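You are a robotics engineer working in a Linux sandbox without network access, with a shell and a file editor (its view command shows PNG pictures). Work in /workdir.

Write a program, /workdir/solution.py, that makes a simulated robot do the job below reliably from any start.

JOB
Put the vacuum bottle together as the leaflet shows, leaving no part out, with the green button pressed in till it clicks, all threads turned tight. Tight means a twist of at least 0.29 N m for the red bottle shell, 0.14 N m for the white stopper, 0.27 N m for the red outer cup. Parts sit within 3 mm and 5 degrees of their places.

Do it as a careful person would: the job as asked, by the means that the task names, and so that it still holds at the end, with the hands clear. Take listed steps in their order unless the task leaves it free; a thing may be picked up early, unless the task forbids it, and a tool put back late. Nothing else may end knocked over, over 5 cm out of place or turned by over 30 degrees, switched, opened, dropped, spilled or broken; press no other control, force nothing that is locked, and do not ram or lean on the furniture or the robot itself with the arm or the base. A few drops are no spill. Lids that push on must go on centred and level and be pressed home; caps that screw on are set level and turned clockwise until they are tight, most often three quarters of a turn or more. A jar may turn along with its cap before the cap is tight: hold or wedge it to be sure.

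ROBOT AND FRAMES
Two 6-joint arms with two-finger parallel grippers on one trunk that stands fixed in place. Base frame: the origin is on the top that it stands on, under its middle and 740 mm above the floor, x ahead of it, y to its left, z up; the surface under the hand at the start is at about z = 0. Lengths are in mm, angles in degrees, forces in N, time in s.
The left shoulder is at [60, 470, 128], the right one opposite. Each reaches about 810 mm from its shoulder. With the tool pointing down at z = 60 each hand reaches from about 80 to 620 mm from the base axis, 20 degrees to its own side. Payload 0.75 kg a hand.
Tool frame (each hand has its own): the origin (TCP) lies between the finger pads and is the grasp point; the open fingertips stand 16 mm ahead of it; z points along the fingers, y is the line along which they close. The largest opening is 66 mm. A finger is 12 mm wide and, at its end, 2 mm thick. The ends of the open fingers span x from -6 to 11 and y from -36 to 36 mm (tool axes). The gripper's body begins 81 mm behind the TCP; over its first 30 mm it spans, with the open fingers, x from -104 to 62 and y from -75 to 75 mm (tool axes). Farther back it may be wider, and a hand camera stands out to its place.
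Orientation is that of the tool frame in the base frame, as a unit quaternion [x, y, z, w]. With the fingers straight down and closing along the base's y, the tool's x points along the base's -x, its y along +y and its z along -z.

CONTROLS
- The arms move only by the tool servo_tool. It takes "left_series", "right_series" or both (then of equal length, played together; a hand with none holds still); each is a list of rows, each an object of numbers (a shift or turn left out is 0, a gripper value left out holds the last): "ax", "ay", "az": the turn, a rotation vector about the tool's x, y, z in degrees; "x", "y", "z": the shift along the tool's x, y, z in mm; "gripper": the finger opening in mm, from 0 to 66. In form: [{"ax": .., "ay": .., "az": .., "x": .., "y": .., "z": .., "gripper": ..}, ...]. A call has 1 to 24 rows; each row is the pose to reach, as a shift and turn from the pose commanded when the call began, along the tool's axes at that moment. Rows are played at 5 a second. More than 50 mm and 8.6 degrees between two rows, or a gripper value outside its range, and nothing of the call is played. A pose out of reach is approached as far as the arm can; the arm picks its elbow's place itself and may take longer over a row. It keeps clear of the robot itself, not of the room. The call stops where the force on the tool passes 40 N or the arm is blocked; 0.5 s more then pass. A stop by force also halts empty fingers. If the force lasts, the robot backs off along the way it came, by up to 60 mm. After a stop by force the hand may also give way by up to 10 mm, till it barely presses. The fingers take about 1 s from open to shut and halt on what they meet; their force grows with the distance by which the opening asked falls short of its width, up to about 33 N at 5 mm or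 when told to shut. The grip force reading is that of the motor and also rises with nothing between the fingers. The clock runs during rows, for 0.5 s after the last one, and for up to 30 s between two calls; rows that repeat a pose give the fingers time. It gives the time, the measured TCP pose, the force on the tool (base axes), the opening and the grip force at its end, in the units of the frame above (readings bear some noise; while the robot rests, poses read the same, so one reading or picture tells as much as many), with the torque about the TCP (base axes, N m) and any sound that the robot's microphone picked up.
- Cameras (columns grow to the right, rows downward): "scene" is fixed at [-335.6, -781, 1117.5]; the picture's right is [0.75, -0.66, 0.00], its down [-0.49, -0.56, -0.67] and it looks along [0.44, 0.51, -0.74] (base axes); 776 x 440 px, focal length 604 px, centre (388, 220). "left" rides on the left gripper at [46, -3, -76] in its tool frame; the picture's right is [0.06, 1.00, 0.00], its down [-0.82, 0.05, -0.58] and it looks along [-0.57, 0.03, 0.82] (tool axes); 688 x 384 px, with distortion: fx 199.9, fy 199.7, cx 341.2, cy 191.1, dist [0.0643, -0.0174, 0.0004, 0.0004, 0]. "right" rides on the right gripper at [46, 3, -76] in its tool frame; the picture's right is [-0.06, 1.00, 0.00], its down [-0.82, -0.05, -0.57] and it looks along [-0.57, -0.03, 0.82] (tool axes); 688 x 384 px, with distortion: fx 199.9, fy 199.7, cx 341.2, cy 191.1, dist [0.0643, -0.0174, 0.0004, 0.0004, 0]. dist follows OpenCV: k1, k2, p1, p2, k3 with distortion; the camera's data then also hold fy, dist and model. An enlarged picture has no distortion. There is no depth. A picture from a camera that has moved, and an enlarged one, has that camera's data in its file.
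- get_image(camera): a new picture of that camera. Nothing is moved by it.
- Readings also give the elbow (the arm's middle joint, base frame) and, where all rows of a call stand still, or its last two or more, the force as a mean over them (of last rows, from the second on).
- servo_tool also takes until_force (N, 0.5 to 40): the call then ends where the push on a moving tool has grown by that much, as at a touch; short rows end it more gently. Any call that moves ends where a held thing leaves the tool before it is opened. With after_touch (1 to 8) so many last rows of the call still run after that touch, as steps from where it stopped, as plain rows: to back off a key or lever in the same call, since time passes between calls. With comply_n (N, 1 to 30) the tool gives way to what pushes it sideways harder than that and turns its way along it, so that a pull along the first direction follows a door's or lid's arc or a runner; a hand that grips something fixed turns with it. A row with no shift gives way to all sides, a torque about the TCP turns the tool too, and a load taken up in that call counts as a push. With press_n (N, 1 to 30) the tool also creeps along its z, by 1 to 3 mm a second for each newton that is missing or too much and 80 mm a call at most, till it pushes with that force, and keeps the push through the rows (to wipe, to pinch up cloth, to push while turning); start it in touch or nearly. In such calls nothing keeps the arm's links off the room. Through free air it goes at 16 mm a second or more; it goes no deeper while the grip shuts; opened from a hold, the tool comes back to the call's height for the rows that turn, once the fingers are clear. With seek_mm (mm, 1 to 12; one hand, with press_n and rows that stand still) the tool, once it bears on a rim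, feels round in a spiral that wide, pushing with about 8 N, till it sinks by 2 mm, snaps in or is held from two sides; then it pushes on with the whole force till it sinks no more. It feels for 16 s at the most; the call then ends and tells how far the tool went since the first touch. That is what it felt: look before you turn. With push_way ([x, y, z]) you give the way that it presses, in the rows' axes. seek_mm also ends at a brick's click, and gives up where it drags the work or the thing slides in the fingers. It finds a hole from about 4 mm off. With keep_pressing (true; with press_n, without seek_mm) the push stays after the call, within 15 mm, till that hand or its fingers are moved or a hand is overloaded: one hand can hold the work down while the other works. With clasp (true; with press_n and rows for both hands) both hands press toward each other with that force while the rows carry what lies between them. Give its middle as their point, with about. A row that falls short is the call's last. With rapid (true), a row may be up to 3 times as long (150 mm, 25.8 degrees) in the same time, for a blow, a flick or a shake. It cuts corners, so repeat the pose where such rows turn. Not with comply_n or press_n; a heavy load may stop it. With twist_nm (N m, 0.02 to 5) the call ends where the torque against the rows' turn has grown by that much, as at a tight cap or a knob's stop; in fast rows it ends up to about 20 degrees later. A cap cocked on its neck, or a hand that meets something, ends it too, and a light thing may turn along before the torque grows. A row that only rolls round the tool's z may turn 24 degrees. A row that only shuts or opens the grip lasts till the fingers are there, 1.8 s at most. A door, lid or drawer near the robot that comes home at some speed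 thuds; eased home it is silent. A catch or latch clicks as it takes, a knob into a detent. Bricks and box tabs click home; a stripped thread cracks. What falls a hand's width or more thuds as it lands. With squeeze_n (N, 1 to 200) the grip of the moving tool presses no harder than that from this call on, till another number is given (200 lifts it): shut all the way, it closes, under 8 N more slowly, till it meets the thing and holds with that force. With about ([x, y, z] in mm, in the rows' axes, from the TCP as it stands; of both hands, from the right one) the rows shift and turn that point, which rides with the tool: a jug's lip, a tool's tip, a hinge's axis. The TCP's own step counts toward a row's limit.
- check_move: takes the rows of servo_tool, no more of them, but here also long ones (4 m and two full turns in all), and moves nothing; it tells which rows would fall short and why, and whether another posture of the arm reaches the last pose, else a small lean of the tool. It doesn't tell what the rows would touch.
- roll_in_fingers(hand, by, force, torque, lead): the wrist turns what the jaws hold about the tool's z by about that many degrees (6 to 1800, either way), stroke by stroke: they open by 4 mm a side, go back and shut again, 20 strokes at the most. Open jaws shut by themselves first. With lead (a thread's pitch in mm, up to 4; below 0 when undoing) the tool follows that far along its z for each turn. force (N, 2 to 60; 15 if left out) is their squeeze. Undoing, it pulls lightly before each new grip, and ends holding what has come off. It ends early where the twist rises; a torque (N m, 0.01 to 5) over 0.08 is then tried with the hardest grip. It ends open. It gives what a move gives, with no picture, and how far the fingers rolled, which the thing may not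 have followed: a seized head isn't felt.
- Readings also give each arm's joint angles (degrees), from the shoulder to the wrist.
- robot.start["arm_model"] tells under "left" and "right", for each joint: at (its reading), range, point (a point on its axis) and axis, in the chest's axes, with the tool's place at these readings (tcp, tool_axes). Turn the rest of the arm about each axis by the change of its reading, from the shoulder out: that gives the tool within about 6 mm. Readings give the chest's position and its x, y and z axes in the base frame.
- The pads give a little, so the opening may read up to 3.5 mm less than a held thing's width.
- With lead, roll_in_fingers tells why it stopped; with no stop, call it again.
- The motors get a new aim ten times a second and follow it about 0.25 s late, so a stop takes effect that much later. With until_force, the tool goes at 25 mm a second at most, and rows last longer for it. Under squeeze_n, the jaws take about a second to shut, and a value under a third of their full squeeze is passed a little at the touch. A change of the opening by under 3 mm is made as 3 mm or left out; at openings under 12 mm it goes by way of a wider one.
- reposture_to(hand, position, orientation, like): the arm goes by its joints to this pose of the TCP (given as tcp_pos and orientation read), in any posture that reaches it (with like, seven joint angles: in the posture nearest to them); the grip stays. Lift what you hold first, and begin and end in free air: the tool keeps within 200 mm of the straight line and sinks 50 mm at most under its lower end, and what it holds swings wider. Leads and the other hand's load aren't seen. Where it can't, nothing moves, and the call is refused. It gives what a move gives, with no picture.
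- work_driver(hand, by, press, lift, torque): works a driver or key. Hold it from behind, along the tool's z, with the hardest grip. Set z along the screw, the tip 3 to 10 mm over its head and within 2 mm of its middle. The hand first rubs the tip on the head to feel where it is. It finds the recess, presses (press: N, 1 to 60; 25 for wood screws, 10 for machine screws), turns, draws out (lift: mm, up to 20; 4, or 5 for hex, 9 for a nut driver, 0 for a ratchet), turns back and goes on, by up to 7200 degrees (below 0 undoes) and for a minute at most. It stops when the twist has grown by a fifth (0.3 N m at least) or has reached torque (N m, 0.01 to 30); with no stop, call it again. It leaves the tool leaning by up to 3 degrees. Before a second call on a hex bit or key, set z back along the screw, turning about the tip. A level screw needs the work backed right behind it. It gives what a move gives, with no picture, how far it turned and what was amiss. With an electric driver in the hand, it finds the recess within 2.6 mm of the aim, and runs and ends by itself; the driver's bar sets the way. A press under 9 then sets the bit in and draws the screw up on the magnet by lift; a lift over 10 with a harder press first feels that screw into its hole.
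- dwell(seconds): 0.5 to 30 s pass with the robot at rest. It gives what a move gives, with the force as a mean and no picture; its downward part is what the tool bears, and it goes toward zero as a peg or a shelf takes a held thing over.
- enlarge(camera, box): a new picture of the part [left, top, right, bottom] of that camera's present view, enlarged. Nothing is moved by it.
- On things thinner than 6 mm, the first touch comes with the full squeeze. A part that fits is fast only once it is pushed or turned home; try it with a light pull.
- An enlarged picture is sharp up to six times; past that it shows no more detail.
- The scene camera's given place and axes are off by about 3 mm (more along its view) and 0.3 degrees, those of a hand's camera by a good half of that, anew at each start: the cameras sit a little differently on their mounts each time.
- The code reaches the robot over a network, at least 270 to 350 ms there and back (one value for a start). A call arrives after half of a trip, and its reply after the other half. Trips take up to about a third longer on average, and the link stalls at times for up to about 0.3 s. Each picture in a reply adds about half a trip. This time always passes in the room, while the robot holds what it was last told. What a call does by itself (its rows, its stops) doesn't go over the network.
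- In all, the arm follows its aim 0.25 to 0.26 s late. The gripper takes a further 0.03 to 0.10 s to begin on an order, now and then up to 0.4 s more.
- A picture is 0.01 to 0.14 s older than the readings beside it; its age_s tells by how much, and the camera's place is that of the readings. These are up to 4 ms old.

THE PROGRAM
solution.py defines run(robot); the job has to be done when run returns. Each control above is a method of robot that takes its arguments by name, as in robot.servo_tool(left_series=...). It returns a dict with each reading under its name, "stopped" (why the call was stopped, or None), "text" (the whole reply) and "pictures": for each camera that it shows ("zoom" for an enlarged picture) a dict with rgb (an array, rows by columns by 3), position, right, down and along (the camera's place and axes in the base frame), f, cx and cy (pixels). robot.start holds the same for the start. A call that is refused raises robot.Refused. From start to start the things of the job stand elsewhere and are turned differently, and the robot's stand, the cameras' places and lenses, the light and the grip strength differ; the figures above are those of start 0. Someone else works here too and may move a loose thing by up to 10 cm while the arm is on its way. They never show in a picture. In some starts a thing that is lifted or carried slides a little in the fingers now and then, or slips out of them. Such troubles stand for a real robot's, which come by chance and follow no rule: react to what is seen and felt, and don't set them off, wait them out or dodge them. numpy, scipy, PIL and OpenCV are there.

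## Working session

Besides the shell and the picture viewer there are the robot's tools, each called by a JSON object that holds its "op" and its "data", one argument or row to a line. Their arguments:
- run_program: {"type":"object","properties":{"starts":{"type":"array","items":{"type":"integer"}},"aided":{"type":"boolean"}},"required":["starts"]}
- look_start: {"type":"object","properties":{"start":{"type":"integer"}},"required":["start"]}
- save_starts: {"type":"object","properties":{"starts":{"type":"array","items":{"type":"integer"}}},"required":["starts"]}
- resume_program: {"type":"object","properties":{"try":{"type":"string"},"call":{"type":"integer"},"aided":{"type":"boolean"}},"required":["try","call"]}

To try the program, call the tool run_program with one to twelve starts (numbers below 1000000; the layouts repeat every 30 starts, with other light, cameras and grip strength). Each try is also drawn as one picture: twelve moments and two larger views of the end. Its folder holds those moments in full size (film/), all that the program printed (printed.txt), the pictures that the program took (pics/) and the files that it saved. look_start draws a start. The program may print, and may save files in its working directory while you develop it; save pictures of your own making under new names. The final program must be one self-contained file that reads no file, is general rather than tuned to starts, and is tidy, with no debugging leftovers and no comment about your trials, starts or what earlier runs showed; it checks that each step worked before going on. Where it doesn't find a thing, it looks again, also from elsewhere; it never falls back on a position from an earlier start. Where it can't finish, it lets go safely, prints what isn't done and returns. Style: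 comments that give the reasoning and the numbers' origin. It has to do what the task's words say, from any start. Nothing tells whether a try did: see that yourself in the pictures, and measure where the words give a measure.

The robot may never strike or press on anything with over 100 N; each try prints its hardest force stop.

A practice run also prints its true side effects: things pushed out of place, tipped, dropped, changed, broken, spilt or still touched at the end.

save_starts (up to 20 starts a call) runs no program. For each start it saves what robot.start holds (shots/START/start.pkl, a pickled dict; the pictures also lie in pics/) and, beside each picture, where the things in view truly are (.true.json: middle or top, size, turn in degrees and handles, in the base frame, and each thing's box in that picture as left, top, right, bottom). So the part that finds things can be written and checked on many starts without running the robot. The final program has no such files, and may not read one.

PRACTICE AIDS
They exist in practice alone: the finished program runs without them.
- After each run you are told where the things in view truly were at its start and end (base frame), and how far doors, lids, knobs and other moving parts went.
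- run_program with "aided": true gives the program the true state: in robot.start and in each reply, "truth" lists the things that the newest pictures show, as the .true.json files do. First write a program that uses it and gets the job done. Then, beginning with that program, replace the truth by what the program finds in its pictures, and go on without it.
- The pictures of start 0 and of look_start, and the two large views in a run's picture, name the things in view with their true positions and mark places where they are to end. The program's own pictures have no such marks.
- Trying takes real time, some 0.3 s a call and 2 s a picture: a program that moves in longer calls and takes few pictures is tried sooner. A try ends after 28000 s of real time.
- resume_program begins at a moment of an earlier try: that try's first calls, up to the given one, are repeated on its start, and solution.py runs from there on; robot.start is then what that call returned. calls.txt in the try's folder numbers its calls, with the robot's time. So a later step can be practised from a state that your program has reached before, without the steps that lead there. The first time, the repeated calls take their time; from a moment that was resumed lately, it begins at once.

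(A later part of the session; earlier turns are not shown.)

View /tmp/m.png

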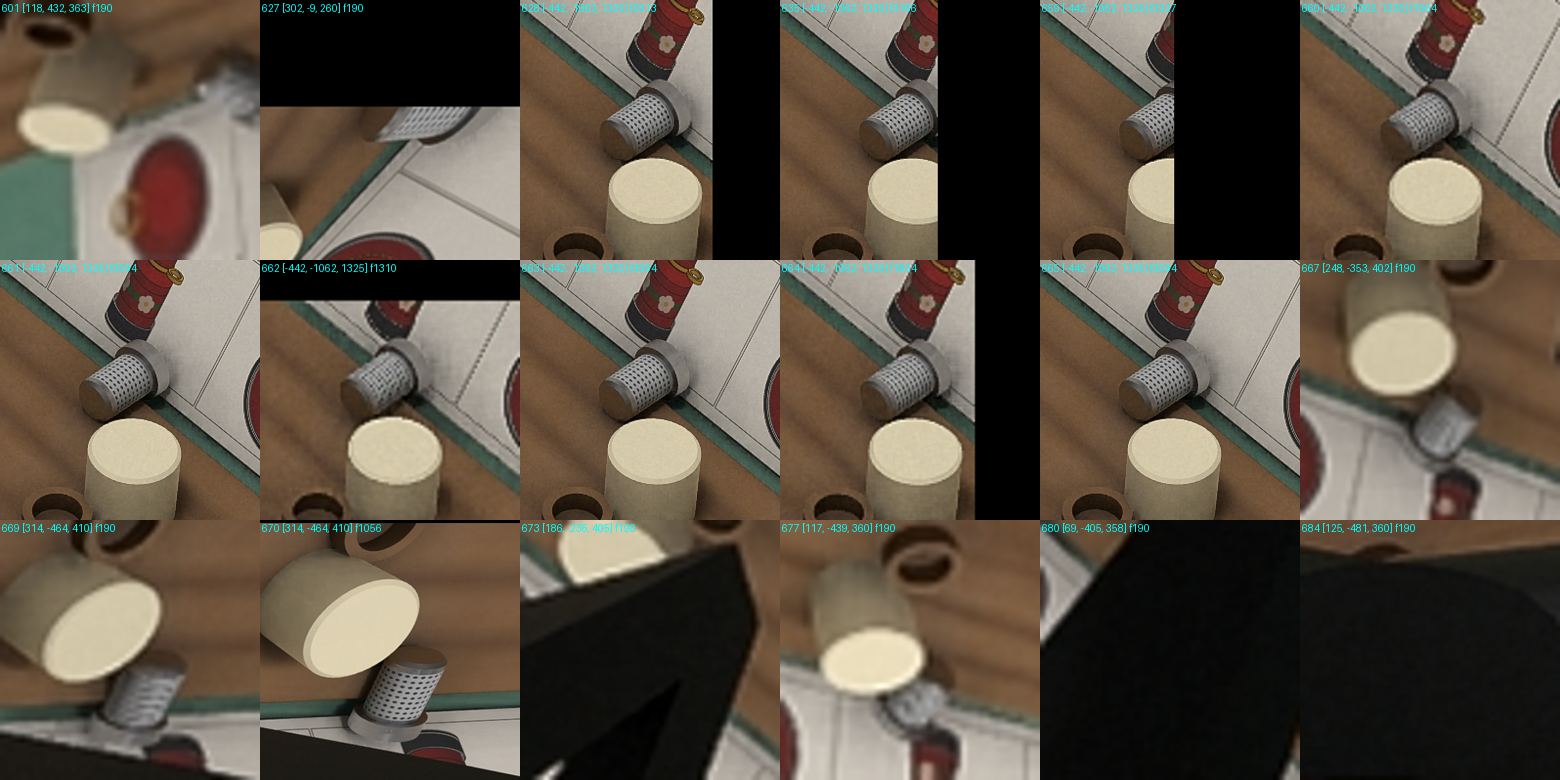

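```bash
cd /workdir && ls && wc -l src/*.py && cat src/68_search.py
```

```text
dev
pics
runs
shots
solution.py
src
start0
v000.jpg
   101 src/10_frames.py
   226 src/20_shapes.py
   114 src/30_arm.py
   217 src/40_view.py
   246 src/50_belief.py
   171 src/60_motion.py
   280 src/65_plan.py
   174 src/68_search.py
   249 src/70_eyes.py
   755 src/80_job.py
  2533 total
# ---------------------------------------------------------------------------------------------
# Finding things whose place is unknown: colour proposes, and a fit of the edges decides.

TABLE_LOW, TABLE_HIGH = np.array([-400, -660]), np.array([330, 590])  # in the board's frame
CROWN = Shape(rod(32, 90, (0, 0, 145)))  # in the foot's frame


def floor_grid(low, high, step):
    xs, ys = (np.arange(a, b, step) for a, b in zip(low, high))
    return np.stack(np.meshgrid(xs, ys, [0.], indexing='ij'), -1)[:, :, 0]


def white_balance(belief, view):
    """The gain that makes the commonest colour in front of the robot, which is the board's, look like WOOD."""
    points = carry(inverse(belief.locate(view.camera)), floor_grid((190, -420), (530, 480), 12).reshape(-1, 3))
    points = points[view.contains(view.project(points)) & unhidden(points, belief.screens(view.camera))]
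    if len(points) < 50:
        return np.ones(3)
    colours = np.exp(view.log[view.cells(view.project(points))]) - 19.5
    alike = unit(colours) @ unit(colours).T > np.cos(3.5 * DEG)
    return WOOD / np.median(colours[alike[alike.sum(1).argmax()]], 0)


def board_place(view, pose):
    """Where a rectangle of the board's size covers the most wood and the least table."""
    grid = floor_grid((0, -800), (750, 900), 5) + EZ * BOARD_TOP
    cover = cv2.blur(view.evidence('wood', view.project(carry(inverse(pose), grid))),
                     (2 * BOARD_HALF[::-1] // 5).tolist(), borderType=cv2.BORDER_CONSTANT)
    return grid[np.unravel_index(cover.argmax(), cover.shape)] * [1, 1, 0]


def at_rest(name, tilt, heading=0):
    """A part's pose on the level z = 0, tilted toward a heading, with its centre over the origin."""
    part = PARTS[name]
    pose = turn(EZ * heading) @ turn(EY * tilt) @ shift(-part.centre)
    return shift(-EZ * carry(pose, part.skin)[:, 2].min()) @ pose


def rests(name):
    """The ways in which a part can lie still, in groups of equal height."""
    if name == 'ring':
        return [[at_rest(name, 0, heading) for heading in ALL_ROUND]]
    # The strainer lies on its flange and its lower end; the button may also lean on its stem and its rim.
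    lying = {'foot': (), 'strainer': (83,), 'button': (42, 90)}.get(name, (90,))
    groups = [[at_rest(name, 0)]] + [[at_rest(name, tilt * DEG, heading) for heading in ALL_ROUND] for tilt in lying]
    if name not in ('foot', *TALL, *REVERSIBLE):  # the tall ones do not stay on their necks
        groups.append([at_rest(name, np.pi)])
    return groups


class Sighting:
    """A part fitted to a view, from a guess of how it rests."""

    def __init__(self, search, name, guess, doubt):
        view, part = search.view, search.parts[name]
        self.name, self.part, self.guess, self.doubt = name, part, guess, doubt
        rotation = np.kron(np.eye(2), search.into[:3, :3])
        self.match = match = Match(view, lambda pose: [(part, pose)], part.centre, search.into @ guess,
                                   rotation @ doubt @ rotation.T, search.screens)
        self.likely, self.merit = False, -np.inf
        if match.quality < 0.4 or match.share < 0.6:
            return
        self.pose = inverse(search.into) @ match.pose
        self.points = silhouette(view, part, match.pose)[0]
        pixels = view.project(self.points)
        self.tint = search.evidence(name, pixels).sum() / (len(pixels) + 3)
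        # A fit to a piece of something larger has more of the same colour all round it.
        self.halo = view.evidence(part.colour, match.edges.surround(4)).clip(0).mean() * (part.colour != 'mirror')
        self.score = match.quality + 0.4 * self.tint - 0.5 * self.halo
        self.likely = self.tint > 0.1 and self.score > 0.7
        # The light comes from above, so the faces that look up are the bright ones: that tells the
        # closed end of a cup from the open one.
        upward = part.normals(carry(inverse(match.pose), self.points)) @ self.pose[2, :3]
        moments = np.cov(upward, view.log[view.cells(pixels)].mean(1))
        self.shading = moments[0, 1] / np.sqrt((moments[0, 0] + 0.02) * (moments[1, 1] + 0.003))
        standing = guess[2, 2] > 0.7  # as things mostly do; another way of resting has to fit better
        self.merit = match.merit + 4 * np.sqrt(len(match.edges)) * (0.3 * self.shading + 0.15 * standing)

    def clashes(self, rival):
        """Whether two sightings claim the same room or the same pixels."""
        shared = 1 - unhidden(3 * self.points, [(rival.part, rival.match.pose)]).mean()
        return shared > 0.4 or clearance(carry(self.pose, self.part.skin), [(rival.part, rival.pose)]) < -4


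def without_clashes(sightings):
    kept = []
    for sighting in sightings:
        if not any(sighting.clashes(k) or k.clashes(sighting) for k in kept):
            kept.append(sighting)
    return kept


class Search:
    """Looks for parts in one view, among the pixels that nothing known accounts for."""

    def __init__(self, belief, view, without=()):
        self.view, self.board = view, belief.locate('board')
        self.parts = {**PARTS, 'foot': assembly(belief.stack())}
        self.into = inverse(belief.locate(view.camera))
        self.screens = belief.screens(view.camera, without)
        pixels = np.mgrid[2:view.size[1]:4, 2:view.size[0]:4][::-1]
        rays = view.rays(pixels.reshape(2, -1).T)
        board = self.into @ self.board
        points = rays * (board[:3, 3] @ board[:3, 2] / np.minimum(rays @ board[:3, 2], -1e-3))[:, None]
        spots = carry(inverse(board), points)[:, :2]
        known = [piece for piece in self.screens if piece[0] is not NESTS] + [(LEAFLET, board)]
        if len(belief.stack()) > 2 and belief.knows('foot'):  # what shows on the bottle's top is not on the table
            known.append((CROWN, self.into @ belief.locate('foot')))
        fresh = ((spots > TABLE_LOW) & (spots < TABLE_HIGH)).all(1) & unhidden(points, known)
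        # The cloth is white with yellow stripes, so only the pale parts are not looked for there.
        self.fresh = [cv2.erode(np.uint8(mask).reshape(pixels.shape[1:]), np.ones((3, 3)))
                      for mask in (fresh & unhidden(points, [(CLOTH, board)]), fresh)]

    def evidence(self, name, pixels):
        colour = self.parts[name].colour
        fresh = self.fresh[colour in ('red', 'orange', 'green', 'dark')]
        cells = tuple(np.minimum(cells // 4, size - 1) for cells, size in zip(self.view.cells(pixels), fresh.shape))
        evidence = self.view.evidence(colour, pixels)
        return np.where(fresh[cells], evidence, np.minimum(evidence, 0))

    def patches(self, name, height, least=0.08):
        """The middles of the best patches of a part's colour, taken to lie at some height."""
        part = self.parts[name]
        grid = carry(self.board, floor_grid(TABLE_LOW, TABLE_HIGH, 4)) + EZ * height
        size = int(part.radius / 2) | 1
        cover = cv2.blur(self.evidence(name, self.view.project(carry(self.into, grid))).clip(0), (size, size))
        cover = cv2.blur(cover, (size // 2 | 1,) * 2)
        for _ in range(4):
            best = np.unravel_index(cover.argmax(), cover.shape)
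            if cover[best] < least:
                return
            yield grid[best]
            cover[length(grid - grid[best]) < 1.2 * part.reach + 10] = 0

    def slide(self, name, pose):
        """Slides a pose over the table to where it covers the most of its colour: (cover, share, pose)."""
        part = self.parts[name]
        points, area = silhouette(self.view, part, self.into @ pose)
        offset, cover = np.zeros(3), 0
        for step in (part.reach / 5, part.reach / 18):
            offsets = offset + floor_grid((-4, -4), (5, 5), 1).reshape(-1, 3) * step
            covers = self.evidence(name, self.view.project(points + (offsets @ self.into[:3, :3].T)[:, None])).sum(1)
            offset, cover = offsets[covers.argmax()], covers.max()
        return cover * area, cover / (len(points) + 1), shift(offset) @ pose

    def bedded(self, name, pose):
        """Sets a pose down along the line of sight, and tells how far from level it may rest."""
        part = self.parts[name]
        low = carry(inverse(self.board) @ pose, part.skin)
        low = low[low[:, 2] < low[:, 2].min() + 9] * [1, 1, 0] + EZ * (BOARD_TOP + 2)
        inside = (BOARD_HALF - abs(low[:, :2])).min(1)
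        uneven = inside.min() < 3 and inside.max() > -10 or NESTS.distance(low).min() < 3
        sight = carry(pose, part.middle) - inverse(self.into)[:3, 3]
        drop = BOARD_TOP if inside.max() < 0 else 2 * (inside.min() < 0)
        tilt = 0.4 if abs(pose[2, 2]) > 0.9 and (not uneven or name == 'liner') else 12 if uneven else 4
        play = 3 + part.reach / 10
        return (shift(sight * drop / abs(sight[2])) @ pose,
                spread((play, play, 3.5 if tilt > 4 else tilt / 4 + 0.4), (tilt, tilt, 10)))

    def on_table(self, name):
        """The likely sightings of a loose part, one for each patch of its colour."""
        found = []
        for group in rests(name):
            for spot in self.patches(name, BOARD_TOP + carry(group[0], self.parts[name].middle)[2]):
                tries = [self.slide(name, shift((*spot[:2], BOARD_TOP)) @ pose) for pose in group]
                for _, share, pose in sorted(tries, key=lambda t: -t[0])[:3]:
                    if share > 0.1:
                        found.append(Sighting(self, name, *self.bedded(name, pose)))
        return without_clashes(sorted((s for s in found if s.likely), key=lambda s: -s.merit))

    def best(self, names):
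        """Sightings that agree with each other, the surest and largest first."""
        found = [sighting for name in names for sighting in self.on_table(name)]
        return without_clashes(sorted(found, key=lambda s: -s.score * s.part.reach ** 0.2))
```

```bash
cd /workdir && cat dev/late_fresh.py && cat dev/build.py && grep -n "LEAFLET" src/*.py
```

```text
# resumes a try that has no checkpoint: a new belief, with the first DONE parts on the foot
DONE, STOP_AT = 6, 'strainer'
RESUME = 1
def resumed(robot):
    for c in ('scene', 'left', 'right'):
        r = robot.get_image(camera=c); robot.start.setdefault('pictures', {}); robot.start['pictures'][c] = r['pictures'][c]
    robot.start['pictures'].pop('zoom', None)
    robot.start.update({k: v for k, v in robot.dwell(seconds=0.5).items() if k != 'pictures'})
    job = Job(robot); job.done = list(PARTS)[:DONE]
    for n in job.done[1:]: job.belief.put(n, shift(EZ * PARTS[n].seat) @ turn(-EZ * 92 * DEG), spread(0.5, (0.5, 0.5, 5)), 'foot')
    job.begin()
    return job
def experiment(job):
    old = Job.advance
    def advance(self, name):
        if name == STOP_AT: raise KeyboardInterrupt
        return old(self, name)
    Job.advance = advance
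    if FOOT:
        job.belief.put('foot', shift((*FOOT, 8)), spread((3, 3, 0.4), (0.4, 0.4, 5)))
    if ON_STACK:
        job.handled[job.due()] = 0; job.belief.bodies[job.due()].pose = shift((*FOOT, 200))
    try: job.assemble()
    except KeyboardInterrupt: pass
    print(job.done)
FOOT, ON_STACK = (310, 15), True
"""build.py [final | extra files...]: joins src/*.py (and the dev hooks) into solution.py"""
import sys, glob
parts = [open(f).read().strip('\n') for f in sorted(glob.glob('/workdir/src/*.py'))]
if sys.argv[1:] != ['final']:
    parts += [open(f).read() for f in sys.argv[1:] if 'late' not in f] + [open('/workdir/dev/hooks.py').read()] + [open(f).read() for f in sys.argv[1:] if 'late' in f]
if sys.argv[1:] == ['final']:
    parts = ['\n'.join(l for l in p.split('\n') if not l.lstrip().startswith('log(')) for p in parts]
text = '\n\n\n'.join(parts) + '\n'
compile(text, 'solution.py', 'exec')
open('/workdir/solution.py', 'w').write(text)
print(text.count('\n'), 'lines')
src/20_shapes.py:219:LEAFLET = Shape(Block([(x, y, z) for y in (-290, 290) for x, z in ((194, 0), (285, 268), (300, 268), (395, 0))]))
src/65_plan.py:79:        pieces = [(LEAFLET, board), (WALL, board), (MAST, np.eye(4))]
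src/68_search.py:106:        known = [piece for piece in self.screens if piece[0] is not NESTS] + [(LEAFLET, board)]
```

```bash
cd /workdir && cat src/80_job.py
```

```text
# ---------------------------------------------------------------------------------------------
# Handling single parts.

class Hands:
    # Postures from which a hand's camera overlooks the table: (side, yaw, shoulder, elbow, pitch).
    LOOKOUTS = [('right', 30, -20, 90, 95), ('right', 0, -10, 80, 105), ('right', 60, -10, 80, 100),
                ('right', 25, -45, 115, 110), ('right', 75, -45, 115, 110), ('right', -15, -45, 115, 110),
                ('left', -40, -20, 90, 95), ('left', -10, -10, 80, 105), ('left', -65, -10, 80, 100),
                ('left', -35, -45, 115, 110), ('left', -80, -45, 115, 110)]

    def __init__(self, robot):
        self.belief = Belief(robot.start)
        self.arms = Arms(robot, self.belief)
        self.eyes = Eyes(self.arms, self.belief)
        self.planner = Planner(self.belief)
        self.parking = {}
        self.grips = dict(GRIPS)  # the grip in use for each part
        self.gripped = {}  # what each hand has closed on

    def go(self, side, joints, opening=None):
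        held = self.belief.held(side)
        opening = None if held else opening
        route = Route(self.planner, side, joints, opening or self.belief.opening[side])
        stations = route.find(25) or route.find(12)
        if not stations:
            raise Setback('there is no free way')
        self.arms.travel(side, stations, 0.8 if held else 1, opening=opening)

    def park(self, *sides):
        for side in sides:
            if abs(self.belief.true_joints(side) - self.parking[side]).max() > 8 * DEG:
                self.go(side, self.parking[side], FULL_OPENING)

    def come_to(self, side, pose, opening=None):
        """Takes a hand to where fine work begins, with the other one out of its way."""
        self.park(other(side))
        self.go(side, joints_for(side, pose), opening)
        self.arms.anchor(side)

    def withdraw(self, side):
        """Draws open fingers away from what lies between them: backward, or sideways at the arm's full stretch."""
        hand, pieces = self.belief.locate(side), self.planner.obstacles(side) + self.planner.floor()
        options = []
        for way in ((0, 0, -BACK_OFF), (0, 0, -BACK_OFF / 2), (55, 0, -15), (-55, 0, -15), (55, 0, 0), (-55, 0, 0)):
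            joints = joints_for(side, hand @ shift(way))
            if leeway(joints) > -2 * DEG:
                options.append((self.planner.gap(side, joints, self.belief.opening[side], pieces), way))
        for gap, way in options:
            if gap > min(8, max(options)[0] - 1):
                return self.arms.line(side, hand @ shift(way))

    def go_and_see(self, spot, good_leans, fair_leans):
        """Has a hand point at a spot from 120 mm and look. Returns its side, if either can."""
        options = []
        for side, lean in itertools.product(SIDES, good_leans + fair_leans):
            base = turn(EY * (180 + lean) * DEG) @ shift(-120 * EZ)
            cost, hand = self.planner.best_station(side, 'foot', base, FULL_OPENING, shift(spot), 0)
            options.append((cost + 2 * (lean in fair_leans), side, hand))
        cost, side, hand = min(options, key=lambda option: option[0])
        log('GO AND SEE', cost, side)
        if hand is None:
            return None
        self.come_to(side, shift(spot) @ hand, FULL_OPENING)
        self.eyes.look(side)
        return side

    def reach(self, name, side, grasp):
        """Brings the open fingers round a part, with a look from afar and two from close by."""
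        belief, arms, eyes = self.belief, self.arms, self.eyes
        planned = belief.locate(name)

        def goal(back):
            if not belief.knows(name):
                raise Setback('it is no longer where it was')
            pose = belief.locate(name)
            distance, angle = apart(name, planned, pose)
            if distance > 15 or angle > 15 * DEG:
                raise Setback('it lies otherwise than was thought')
            return least_move(name, planned, pose) @ planned @ grasp @ shift(-EZ * back)

        def confirm():
            if name not in eyes.look(side, np.r_[eyes.skin(name), carry(belief.locate(side), FINGERTIP[None])], 2):
                if not belief.knows(name) or belief.tint(eyes.view, name)[1] < 0.2:
                    belief.forget(name)

        self.come_to(side, goal(BACK_OFF), self.grips[name].opening)
        eyes.look(side)
        if eyes.missing():
            eyes.scan(side)
        goal(0)
        eyes.examine(side, name)
        near = min(BACK_OFF, max(0, 16 - carry(inverse(grasp), PARTS[name].skin)[:, 2].min()) + 6)
        arms.line(side, goal(near))
        confirm()
        arms.settle(side, goal(near), tolerance=1, slack=3)
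        arms.line(side, goal(0), 8)
        confirm()
        arms.settle(side, goal(0), tolerance=1, slack=1.2)
        if length(twist_between(belief.locate(side), goal(0), FINGERTIP)[:3]) > 4:
            raise self.missed(name, side, 'the fingers did not get round it')

    def missed(self, name, side, how):
        self.belief.forget(name)
        self.planner.misses.append(self.belief.locate(side))
        return Setback(how)

    def seize(self, name, side):
        grip = self.grips[name]
        width = self.arms.grip(side, grip.shut)
        self.gripped[side] = name
        force = self.arms.reply[side + '_finger_force']
        if grip.dent and not 2 < force < 15:  # the gripper may end a step off, which a soft part shows
            width = self.arms.grip(side, width + 3.3 * np.sign(force - 8))
        log('GRIP', name, width, self.arms.reply[side + '_finger_force'])
        if not grip.least < width < grip.width + 3:
            raise self.missed(name, side, 'the fingers did not close on it')

    def loosen_grip(self, side):
        self.arms.follow(side, [self.belief.true_joints(side)], learn=False)  # takes the strain off the arm
        self.arms.grip(side, self.grips[self.gripped.pop(side)].width + 10)

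    def check_hold(self, name, side, points=None, magnify=2):
        """Looks how a part sits in the fingers, as it may have slid or slipped out. Returns whether that is clear."""
        belief, grip = self.belief, self.grips[name]
        belief.loosen(name, spread(0.7, 1))
        seen = name in self.eyes.look(side, points, magnify)
        opening, tint = belief.opening[side], belief.tint(self.eyes.view, name)[1]
        log('HOLD', name, seen, opening, belief.tint(self.eyes.view, name))
        # Only a soft part lets the fingers close as far as they were told.
        if opening < max(grip.shut, 0) + 1.5 and not (grip.dent and (seen or tint > 0.3)):
            belief.forget(name)
            raise Setback('it slipped out of the fingers')
        return seen or name not in TALL and tint > 0.4

    def pick(self, name, side, grasp, rise):
        belief = self.belief
        self.reach(name, side, grasp)
        self.seize(name, side)
        belief.attach(name, side)
        belief.loosen(name, spread(1.5, 2))
        for lift in (rise, 40, 40, 40):  # a long part may swing in the fingers and leave its far end on the board
            self.arms.line(side, shift(EZ * lift) @ belief.locate(side), 8)
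            self.check_hold(name, side, self.eyes.skin(name))
            if self.eyes.skin(name)[:, 2].min() > BOARD_TOP + 15:
                break

    def aligned(self, name, side, target):
        """The hand's pose, near its present one, that puts the held part on the target's axis."""
        return least_move(name, self.belief.locate(name), target) @ self.belief.locate(side)

    def hover(self, name, side, target):
        """Lines the held part up with a target, which is a function because each look may correct it."""
        belief = self.belief
        for round_number in range(4):
            goal, point = self.aligned(name, side, target()), belief.relative(name, side)[:3, 3]
            miss = twist_between(belief.locate(side), goal, point)
            log('MISS', miss[:3], miss[3:] / DEG, 'sd', np.sqrt(np.diag(belief.doubt(name, 'foot')))[:3])
            self.arms.settle(side, goal, point, slack=2.5)
            if round_number and length(miss[:2]) < 1:
                break
            self.check_hold(name, side, self.eyes.skin(name, *belief.stack()[-2:]), 3)

    def sink(self, name, side, target, height, force=0, stride=8):
        """Lowers the held part along the vertical of a target, in strides so that no great force
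        builds up, until it is at a height over it or bears on something. Returns its height."""
        def level():
            return self.belief.locate(name)[2, 3] - target[2, 3]

        push = 0
        while True:
            before = level()
            goal = max(height, before - stride)
            path = self.arms.straight(side, self.aligned(name, side, shift(EZ * goal) @ target), 4)
            if self.arms.follow(side, path + path[-1:] * 2, np.r_[np.zeros(len(path)), push / 2, push], learn=False):
                raise Setback('the hand was stopped')
            log('SINK', name, 'to', float(goal), 'F', push, 'got', self.belief.locate(name)[:3, 3] - target[:3, 3])
            if level() < height + 1.2:
                return level()
            if before - level() < max(0.4 * (before - goal), 0.7):
                if push >= force:
                    return level()
                push = min(force, push + 4)

    def let_go(self, name, side, parent):
        belief = self.belief
        self.loosen_grip(side)
        belief.attach(name, parent)
        belief.loosen(name, spread(1.5, 2))
        if parent:
            belief.loosen(parent, spread((2, 2, 0), 0))
        self.withdraw(side)

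    def set_down(self, name, side, place, grasp):
        self.come_to(side, shift(EZ * 40) @ place @ grasp)
        self.check_hold(name, side)
        self.arms.line(side, self.aligned(name, side, shift(EZ * 12) @ place), 8)
        self.check_hold(name, side)
        self.arms.settle(side, self.aligned(name, side, shift(EZ * 8) @ place), slack=2.5)
        self.sink(name, side, place, -3, 2, 5)
        self.let_go(name, side, None)
        self.eyes.look(side)

    def bear_down(self, side, pose, most, home):
        """Pushes the hand straight down from a pose, harder whenever it sticks, until it bears with the most
        force or something clicks. Returns how far it sank; home is how far it is meant to."""
        arms, force, sunk = self.arms, 4, pose[2, 3] - self.belief.locate(side)[2, 3]
        while True:
            goal = shift(-EZ * (sunk + np.clip(home - sunk, 0, 3))) @ pose
            stopped = arms.follow(side, [joints_for(side, goal)] * 2, force, learn=False)
            before, sunk = sunk, pose[2, 3] - self.belief.locate(side)[2, 3]
            log('PUSH', force, 'sunk', sunk, 'off', (self.belief.locate(side) - pose)[:2, 3], 'F', arms.reply[side + '_force'], arms.sounds[-1])
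            if stopped or 'snap' in arms.sounds[-1] or sunk > home + 6 or force >= most and sunk - before < 0.7:
                return sunk
            if sunk - before < 1.5:
                force = min(most, force + 5)


# ---------------------------------------------------------------------------------------------
# The job.

class Fit:
    """How a part goes on, in heights over its seat: where it has to thread into a narrow place, where the
    fingers let go of it, and with how many N it is first pushed onto the stack, unless it is then still free.
    If it jams up to some mm higher than that and is cocked by up to some degrees, making it fast will mend it."""

    def __init__(self, gates, release=0, push=8, higher=4.5, cocked=7):
        self.gates, self.release, self.push, self.higher, self.cocked = gates, release, push, higher, cocked * DEG


# The threads are 6 mm long. The gasket sticks on the neck's tip; a firm push would wedge the finger inside it.
# The bumper has to be let go where the finger inside it comes near the shell's shoulder, and slides on from there.
# The ring's play lets it cock by 13 degrees anywhere on the neck, where the weight of its eye then locks it.
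FITS = {
    'cushion': Fit([12], higher=5.5, cocked=10),
    'liner': Fit([14]),
    'gasket': Fit([21.6], 17.6, push=4, cocked=15),
    'shell': Fit([155, 12], 6),
    'bumper': Fit([172], 110, push=0),
    'ring': Fit([37, 25], 2, push=0, higher=16, cocked=20),
    'strainer': Fit([34]),
    'stopper': Fit([18], 6),
    'button': Fit([5], 2, push=0),
    'inner cup': Fit([39, 30]),
    'outer cup': Fit([61, 17], 6),
}
# The twist that the job asks for in N m, and the push in N that keeps the foot from turning along.
THREADS = {'shell': (0.29, 10), 'stopper': (0.14, 6), 'outer cup': (0.27, 6)}
# How the other parts are pressed: the opening, the offset from the axis and the most force in N. Gasket and button
# are push fits; the fingers slide down on either side of the liner's neck. The rest is only pressed if it sticks.
PRESSES = {'cushion': (50, 0, 12), 'liner': (27, 0, 8), 'gasket': (35.5, 0, 24), 'bumper': (0, 46.5, 20),
           'ring': (54, 0, 10), 'strainer': (22, 0, 10), 'button': (6, 0, 26), 'inner cup': (24, 0, 10)}


class Job(Hands):
    TRIES = 15  # for each part; setting it down for a new grasp counts as one

    def __init__(self, robot):
        super().__init__(robot)
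        self.done = ['foot']
        self.handled = {}  # what has been in the fingers, and so may have landed on the stack: since which call
        self.efforts = dict.fromkeys(PARTS, 0)  # how often each part was made fast
        self.offers = 0  # how often the held part was brought to its seat with its present grasp

    def due(self):
        return next((name for name in PARTS if name not in self.done), None)

    def seat(self, name):
        """Where a part belongs; the ring's eye points to the right, as in the leaflet's top view."""
        base = {'liner': 'cushion', 'gasket': 'liner'}.get(name, 'foot')
        if not self.belief.knows(base):
            raise Setback('the bottle is no longer where it was')
        return shift(carry(self.belief.locate(base), EZ * (PARTS[name].seat - PARTS[base].seat))) @ turn(-EZ * 92 * DEG)

    def misfit(self, name):
        """How far a part is off its seat: sideways, upward and by tilt."""
        pose, seat = self.belief.locate(name), self.seat(name)
        offset = carry(pose, PARTS[name].centre) - carry(seat, PARTS[name].centre)
        return length(offset[:2]), offset[2], angle_between(pose[:3, 2], EZ)

    def entry(self, name):
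        """How far above its seat a part is well clear of the stack."""
        return max(PARTS[n].seat + PARTS[n].height for n in self.done) - PARTS[name].seat + 20

    def on_seat(self, name):
        """Whether a part lies where the fingers are meant to leave it, or lower."""
        if self.belief.bodies[name].parent != 'foot':
            return False
        fit, (sideways, height, tilt) = FITS[name], self.misfit(name)
        log('ON SEAT?', name, sideways, height, tilt / DEG)
        return sideways < 5 and height < fit.release + fit.higher and tilt < fit.cocked
< truncated lines 291-458 >
...n(name, side, gate, max(gate - 8, release))
        self.sink(name, side, self.seat(name), release - 3 * bool(fit.push), fit.push)
        belief.loosen('foot', spread((1, 1, 0), 0))
        self.check_hold(name, side, self.eyes.skin(name), 3)
        log('DOWN?', name, np.array(self.misfit(name)) / [1, 1, DEG])
        if (np.array(self.misfit(name)) > (4, release + fit.higher, max(fit.cocked, 10 * DEG))).any():
            raise Setback('it does not go down to its seat')
        self.let_go(name, side, 'foot')
        if name == 'bumper':  # it slides on out of this hand's sight
            belief.forget(name)
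        self.inspect(name, side, fit.release)

    def thread_in(self, name, side, gate, below):
        """Lowers the held part past a narrow place; where it catches, it is lifted and tried again a little aside.
        The tightest places leave 1 mm of play, so two rings of six tries cover an error of 4 mm."""
        if self.misfit(name)[1] > gate + 50:
            self.sink(name, side, self.seat(name), gate + 15, stride=20)
        for offset in np.r_[np.zeros((2, 3)), 1.7 * round_about(6), 3 * round_about(6, 30 * DEG)]:
            def target(height=gate + 5):
                return shift(offset + EZ * height) @ self.seat(name)

            log('PECK', name, gate, offset)
            self.eyes.look('scene', self.eyes.skin(name, *self.done))
            self.hover(name, side, target)
            if self.sink(name, side, target(0), below, 4) < below + 3.5:
                return
            self.arms.line(side, shift(EZ * 8) @ self.belief.locate(side), 4)
            self.belief.loosen(name, spread(1.5, 2))
            self.belief.loosen('foot', spread((1.5, 1.5, 0), 0))
        raise Setback('it catches on the rim')

    def inspect(self, name, side, height=0):
        """Looks whether a part is on the stack at some height over its seat, first with the hand that left it."""
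        belief, seen = self.belief, []
        for camera in (side, 'scene'):
            if belief.knows(name):
                seen += self.eyes.look(camera, self.eyes.skin(name, *self.done), 6 if camera == 'scene' else 2)
            self.park(side)
        if name not in seen:
            belief.forget(name)
        if not belief.knows(name) or (np.array(self.misfit(name)) > (2.5, height + 2.5, 4 * DEG)).any():
            self.view_from_aside(name)
        if not belief.knows(name):
            raise Setback('it is not seen on the bottle')

    def view_from_aside(self, name):
        """Heights show badly from above, so in doubt a hand looks at the stack from 200 mm, some 30 degrees up."""
        belief = self.belief
        side = self.go_and_see(carry(self.seat(name), EZ * (PARTS[name].height + 20)), (-45, 75), (-30, 60))
        if side and belief.knows(name):
            belief.loosen(name, spread(1.5, 2))
            if name not in self.eyes.look(side, self.eyes.skin(name, *self.done), 3):
                belief.forget(name)
        if side and not belief.knows(name) and belief.knows('foot'):
            self.eyes.seek_on_stack(side, name, self.entry(name) - 20)

    # ----- making it fast

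    def press(self, name):
        """Pushes a part down with the fingertips."""
        belief, arms, height = self.belief, self.arms, self.misfit(name)[1]
        (opening, offset, most), part = PRESSES[name], PARTS[name]

        def base(lean):
            return pressing_pose((offset * np.sign(lean), 0, part.height), lean * DEG)

        best = (np.inf,)
        for lean, side in itertools.product(leans(range(0, 76, 15)), SIDES):
            cost = (lean / 20) ** 2
            if cost < best[0]:
                more, grasp = self.planner.best_station(side, name, base(lean), opening, self.seat(name), height + 30)
                if cost + more < best[0]:
                    best = (cost + more, side, grasp, lean)
        log('PRESS', name, best[0], best[1:2], best[3:])
        if len(best) == 1:
            raise Setback('no hand can press it')
        side, grasp, lean = best[1:]

        def above(gap):  # its highest spot
            if not belief.knows(name):
                raise Setback('it is no longer where it was')
            gap += part.radius * np.sin(self.misfit(name)[2])
            return shift(belief.centre(name) - carry(self.seat(name), part.centre) + EZ * gap) @ self.seat(name) @ grasp

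        self.come_to(side, above(30), opening)
        self.eyes.look(side)
        arms.line(side, above(6), 6)
        # What is apt to cock tips under leaning fingertips, and is best levelled by a finger on its high side.
        if name in ('cushion', 'gasket', 'ring'):
            grasp = grasp @ inverse(base(lean)) @ base(0)
            arms.line(side, above(6), 6)
            self.eyes.look(side, self.eyes.skin(name), 3)
            closing, slope = above(6)[:2, 1], belief.locate(name)[:2, 2]
            if length(slope) > 4 * DEG:
                turns = np.arctan2(*slope[::-1]) - np.arctan2(*closing[::-1]) + np.pi * np.arange(-2, 3)
                grasp = turn(EZ * min(turns, key=lambda angle: abs(belief.true_joints(side)[5] - angle))) @ grasp
                arms.line(side, above(6), 6)
        self.eyes.look(side, self.eyes.skin(name), 3)
        arms.settle(side, above(4), slack=2.5)
        start = above(0)
        height = (start - self.seat(name) @ grasp)[2, 3]
        arms.line(side, start, 3, learn=False)
        sunk = self.bear_down(side, start, most, height)
        arms.follow(side, [belief.true_joints(side)], learn=False)
        arms.grip(side, opening + 12)  # fingers that slid off a ring would lift it, and all that it sticks to
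        arms.line(side, shift(EZ * 15) @ start, 6)
        belief.put(name, self.upright(name, max(0, height - sunk)), spread((1, 1, 3), 3), 'foot')
        self.withdraw(side)
        self.inspect(name, side)

    def screw(self, name):
        """Turns a part that sits on its thread clockwise, stroke by stroke, until it is tight."""
        belief, arms, grip = self.belief, self.arms, GRIPS[name]
        side = min(SIDES, key=lambda side: length(belief.centre('foot') - SHOULDER[side]))
        belief.assume(name, 'foot', self.upright(name, self.misfit(name)[1]), spread((0.7, 0.7, 50), (0.7, 0.7, 50)))
        # Near its full stretch the arm can stand over the bottle, but has to come in leaning.
        stations = self.planner.stations(name, grip, belief.locate(name), 0)
        lean = min(leans((0, 15, 30)), key=lambda lean: stations(side, lean, False)[0] + (lean / 20) ** 2)
        _, grasp = stations(side, lean, False)
        log('SCREW', name, side, lean)
        if grasp is None:
            raise Setback('no hand can get at it')
        self.reach(name, side, grasp)
        grasp = grasp @ inverse(grip.pose(lean * DEG)) @ grip.pose(0)
        arms.line(side, belief.locate(name) @ grasp, 5)
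        twists = [0]
        for _ in range(5):  # the threads take two turns, which is a little over two strokes
            self.wind_back(name, side)
            self.seize(name, side)
            tight = self.stroke(name, side, twists)
            self.loosen_grip(side)
            if tight:
                break
        print(f'{name}: twisted with {max(twists):.2f} N m')
        self.withdraw(side)
        self.inspect(name, side)
        if not tight:
            raise Setback('it did not get tight')

    def upright(self, name, height):
        """A part's pose on the foot's axis at a height over its seat, turned about that axis as it is."""
        pose = self.belief.relative(name, 'foot')
        return shift(EZ * (PARTS[name].seat + height)) @ swing(pose[:3, 2], EZ) @ shift(-pose[:3, 3]) @ pose

    def wind_back(self, name, side):
        """Turns the open fingers round a part to the start of the wrist's range, and centres them by a look."""
        belief, base = self.belief, GRIPS[name].pose(0)

        def hand(spin):
            pose = shift(belief.locate(name)[:3, 3]) @ base
            return turn(EZ * (joints_for(side, pose)[5] - spin), belief.locate(name)[:3, 3]) @ pose

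        spins = np.linspace(belief.true_joints(side)[5], -160 * DEG, 41)[1:]
        if self.arms.follow(side, [joints_for(side, hand(spin)) for spin in spins]):
            raise Setback('the hand was stopped')
        belief.loosen('foot', spread((1.5, 1.5, 0), 0))
        self.eyes.look(side, self.eyes.skin(name), 2)
        if not belief.knows(name):
            raise Setback('it is no longer where it was')
        self.arms.settle(side, hand(spins[-1]), PAD, slack=1.5)

    def stroke(self, name, side, twists):
        """One clockwise stroke, with the twists read on the way added to a list. Returns whether it got tight.

        The wrist's own friction adds up to 0.05 N m to the reading and a free thread reads up to 0.10.
        Half as much again as is asked will do; so will a few steps safely over it, where the grip slips first.
        """
        belief, (asked, push) = self.belief, THREADS[name]
        start, axis, turned = belief.locate(side), belief.locate(name)[:3, 3], 0
        tight = False
        while turned < 320 and not tight:
            step = min(6 if twists[-1] > 0.15 else 20, 320 - turned)
            lowered = shift(EZ * (belief.locate(side)[2, 3] - start[2, 3] - 0.2))
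            path = [joints_for(side, lowered @ turn(-EZ * (turned + step * share) * DEG, axis) @ start)
                    for share in (0.25, 0.5, 0.75, 1)]
            if self.arms.follow(side, path, push, learn=False):
                raise Setback('the hand was stopped')
            turned += step
            twists.append(self.arms.twist(side))
            log('TURN', turned, 'M', twists[-1], 'dz', belief.locate(side)[2, 3] - start[2, 3], 'w', belief.opening[side], self.arms.sounds[-1].replace('None', ''))
            tight = twists[-1] > 1.5 * asked + 0.05 or sum(twist > asked + 0.08 for twist in twists) > 5
        height = 0 if tight else max(0, self.misfit(name)[1] - 3 * turned / 360)
        belief.put(name, self.upright(name, height), spread((0.4, 0.4, 2.5), 0.4), 'foot')
        return tight

    def clicked(self):
        return any('snap' in sound for sound in self.arms.sounds[self.handled['button']:])

    def make_fast(self, name):
        """Screws or presses a part home, and checks by eye that it is."""
        def home(limit):  # once it is down and level, the stack leaves it no room sideways
            _, height, tilt = self.misfit(name)
            return height < limit and tilt < 5 * DEG

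        self.efforts[name] += 1
        if name in THREADS:
            self.screw(name)
        elif not home(2.5) or name == 'button' and not self.clicked():
            self.press(name)
        if name == 'button' and not self.clicked():
            raise Setback('it did not click')
        log('SEATED?', name, np.array(self.misfit(name)) / [1, 1, DEG])
        # Heights are seen to within 2 mm only, which is allowed for once a part has twice refused to go lower.
        if not home(3 if self.efforts[name] < 3 else 5) or self.misfit(name)[1] < -6:
            self.belief.forget(name)
            raise Setback('it is not home')
        play = {'cushion': 0.6, 'liner': 0.8, 'gasket': 1, 'bumper': 0.8, 'ring': 1.2, 'strainer': 1, 'inner cup': 1.2}
        self.belief.assume(name, 'foot', self.upright(name, 0),
                           spread((play.get(name, 0.3),) * 2 + (0.5,), (0.5, 0.5, 50)))

    # ----- the whole

    def advance(self, name):
        """Takes a part from wherever it is to its place."""
        belief = self.belief
        if not belief.knows('foot'):
            self.find_all(name)
        for held in filter(belief.holder, PARTS):
            if held != name:
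                self.stop_over(held)
        if not belief.holder(name) and not self.on_seat(name):
            self.find_all(name)
            if not self.on_seat(name):
                self.fetch(name)
        if belief.holder(name):
            self.put_on(name)
        if self.on_seat(name):
            self.make_fast(name)
            self.done.append(name)

    def recover(self):
        """Gets the hands out of whatever went wrong; a part that is still held is lifted clear of the stack."""
        belief, arms = self.belief, self.arms
        for side in SIDES:
            name = belief.held(side)
            try:
                if side in arms.adrift:
                    arms.anchor(side)
                if name:
                    self.check_hold(name, side)
                    sideways, height, _ = self.misfit(name)
                    if sideways < 20 and height < self.entry(name):
                        arms.line(side, shift(EZ * (self.entry(name) - height)) @ belief.locate(side), 8)
                    continue
            except Setback:
                if belief.held(side):
                    continue
            try:
                if side in self.gripped:
                    self.loosen_grip(side)
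                if abs(belief.true_joints(side) - self.parking[side]).max() > 8 * DEG:
                    self.withdraw(side)
                    self.park(side)
            except Setback:
                pass  # the next try plans a new way from here

    def assemble(self):
        tries = dict.fromkeys(PARTS, 0)
        while name := self.due():
            tries[name] += 1
            if tries[name] > self.TRIES:
                break
            log('STEP', name, tries[name], checkpoint(self, name.split()[0] + str(tries[name])))
            try:
                self.advance(name)
            except (Setback, ValueError) as setback:  # the latter from a fit that has nothing to go by
                log('SETBACK', name, setback)
                print(f'{name}: {setback}')
                self.recover()
            if 'gasket' in self.done and not self.belief.bodies['gasket'].known:  # it only leaves with the liner
                self.belief.forget('liner')
            # A part that was knocked off again has to be put back, and so has all that came after it.
            self.done = list(itertools.takewhile(self.belief.stack().__contains__, self.done))

    def leave(self):
        """Sets down what may still be held, if need be right under the hand, and takes the hands away."""
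        belief = self.belief
        for name in filter(belief.holder, PARTS):
            try:
                self.stop_over(name)
            except Setback:
                side = belief.holder(name)
                if side:
                    self.sink(name, side, belief.locate(name), -400, 3)
                    self.let_go(name, side, None)
        self.park(*SIDES)


def run(robot):
    job = Job(robot)
    try:
        job.begin()
        job.assemble()
        job.leave()
    except Setback as setback:
        print(setback)
    left = list(PARTS)[len(job.done):]
    print('Not done: ' + ', '.join(left) if left else 'The bottle is put together.')
```

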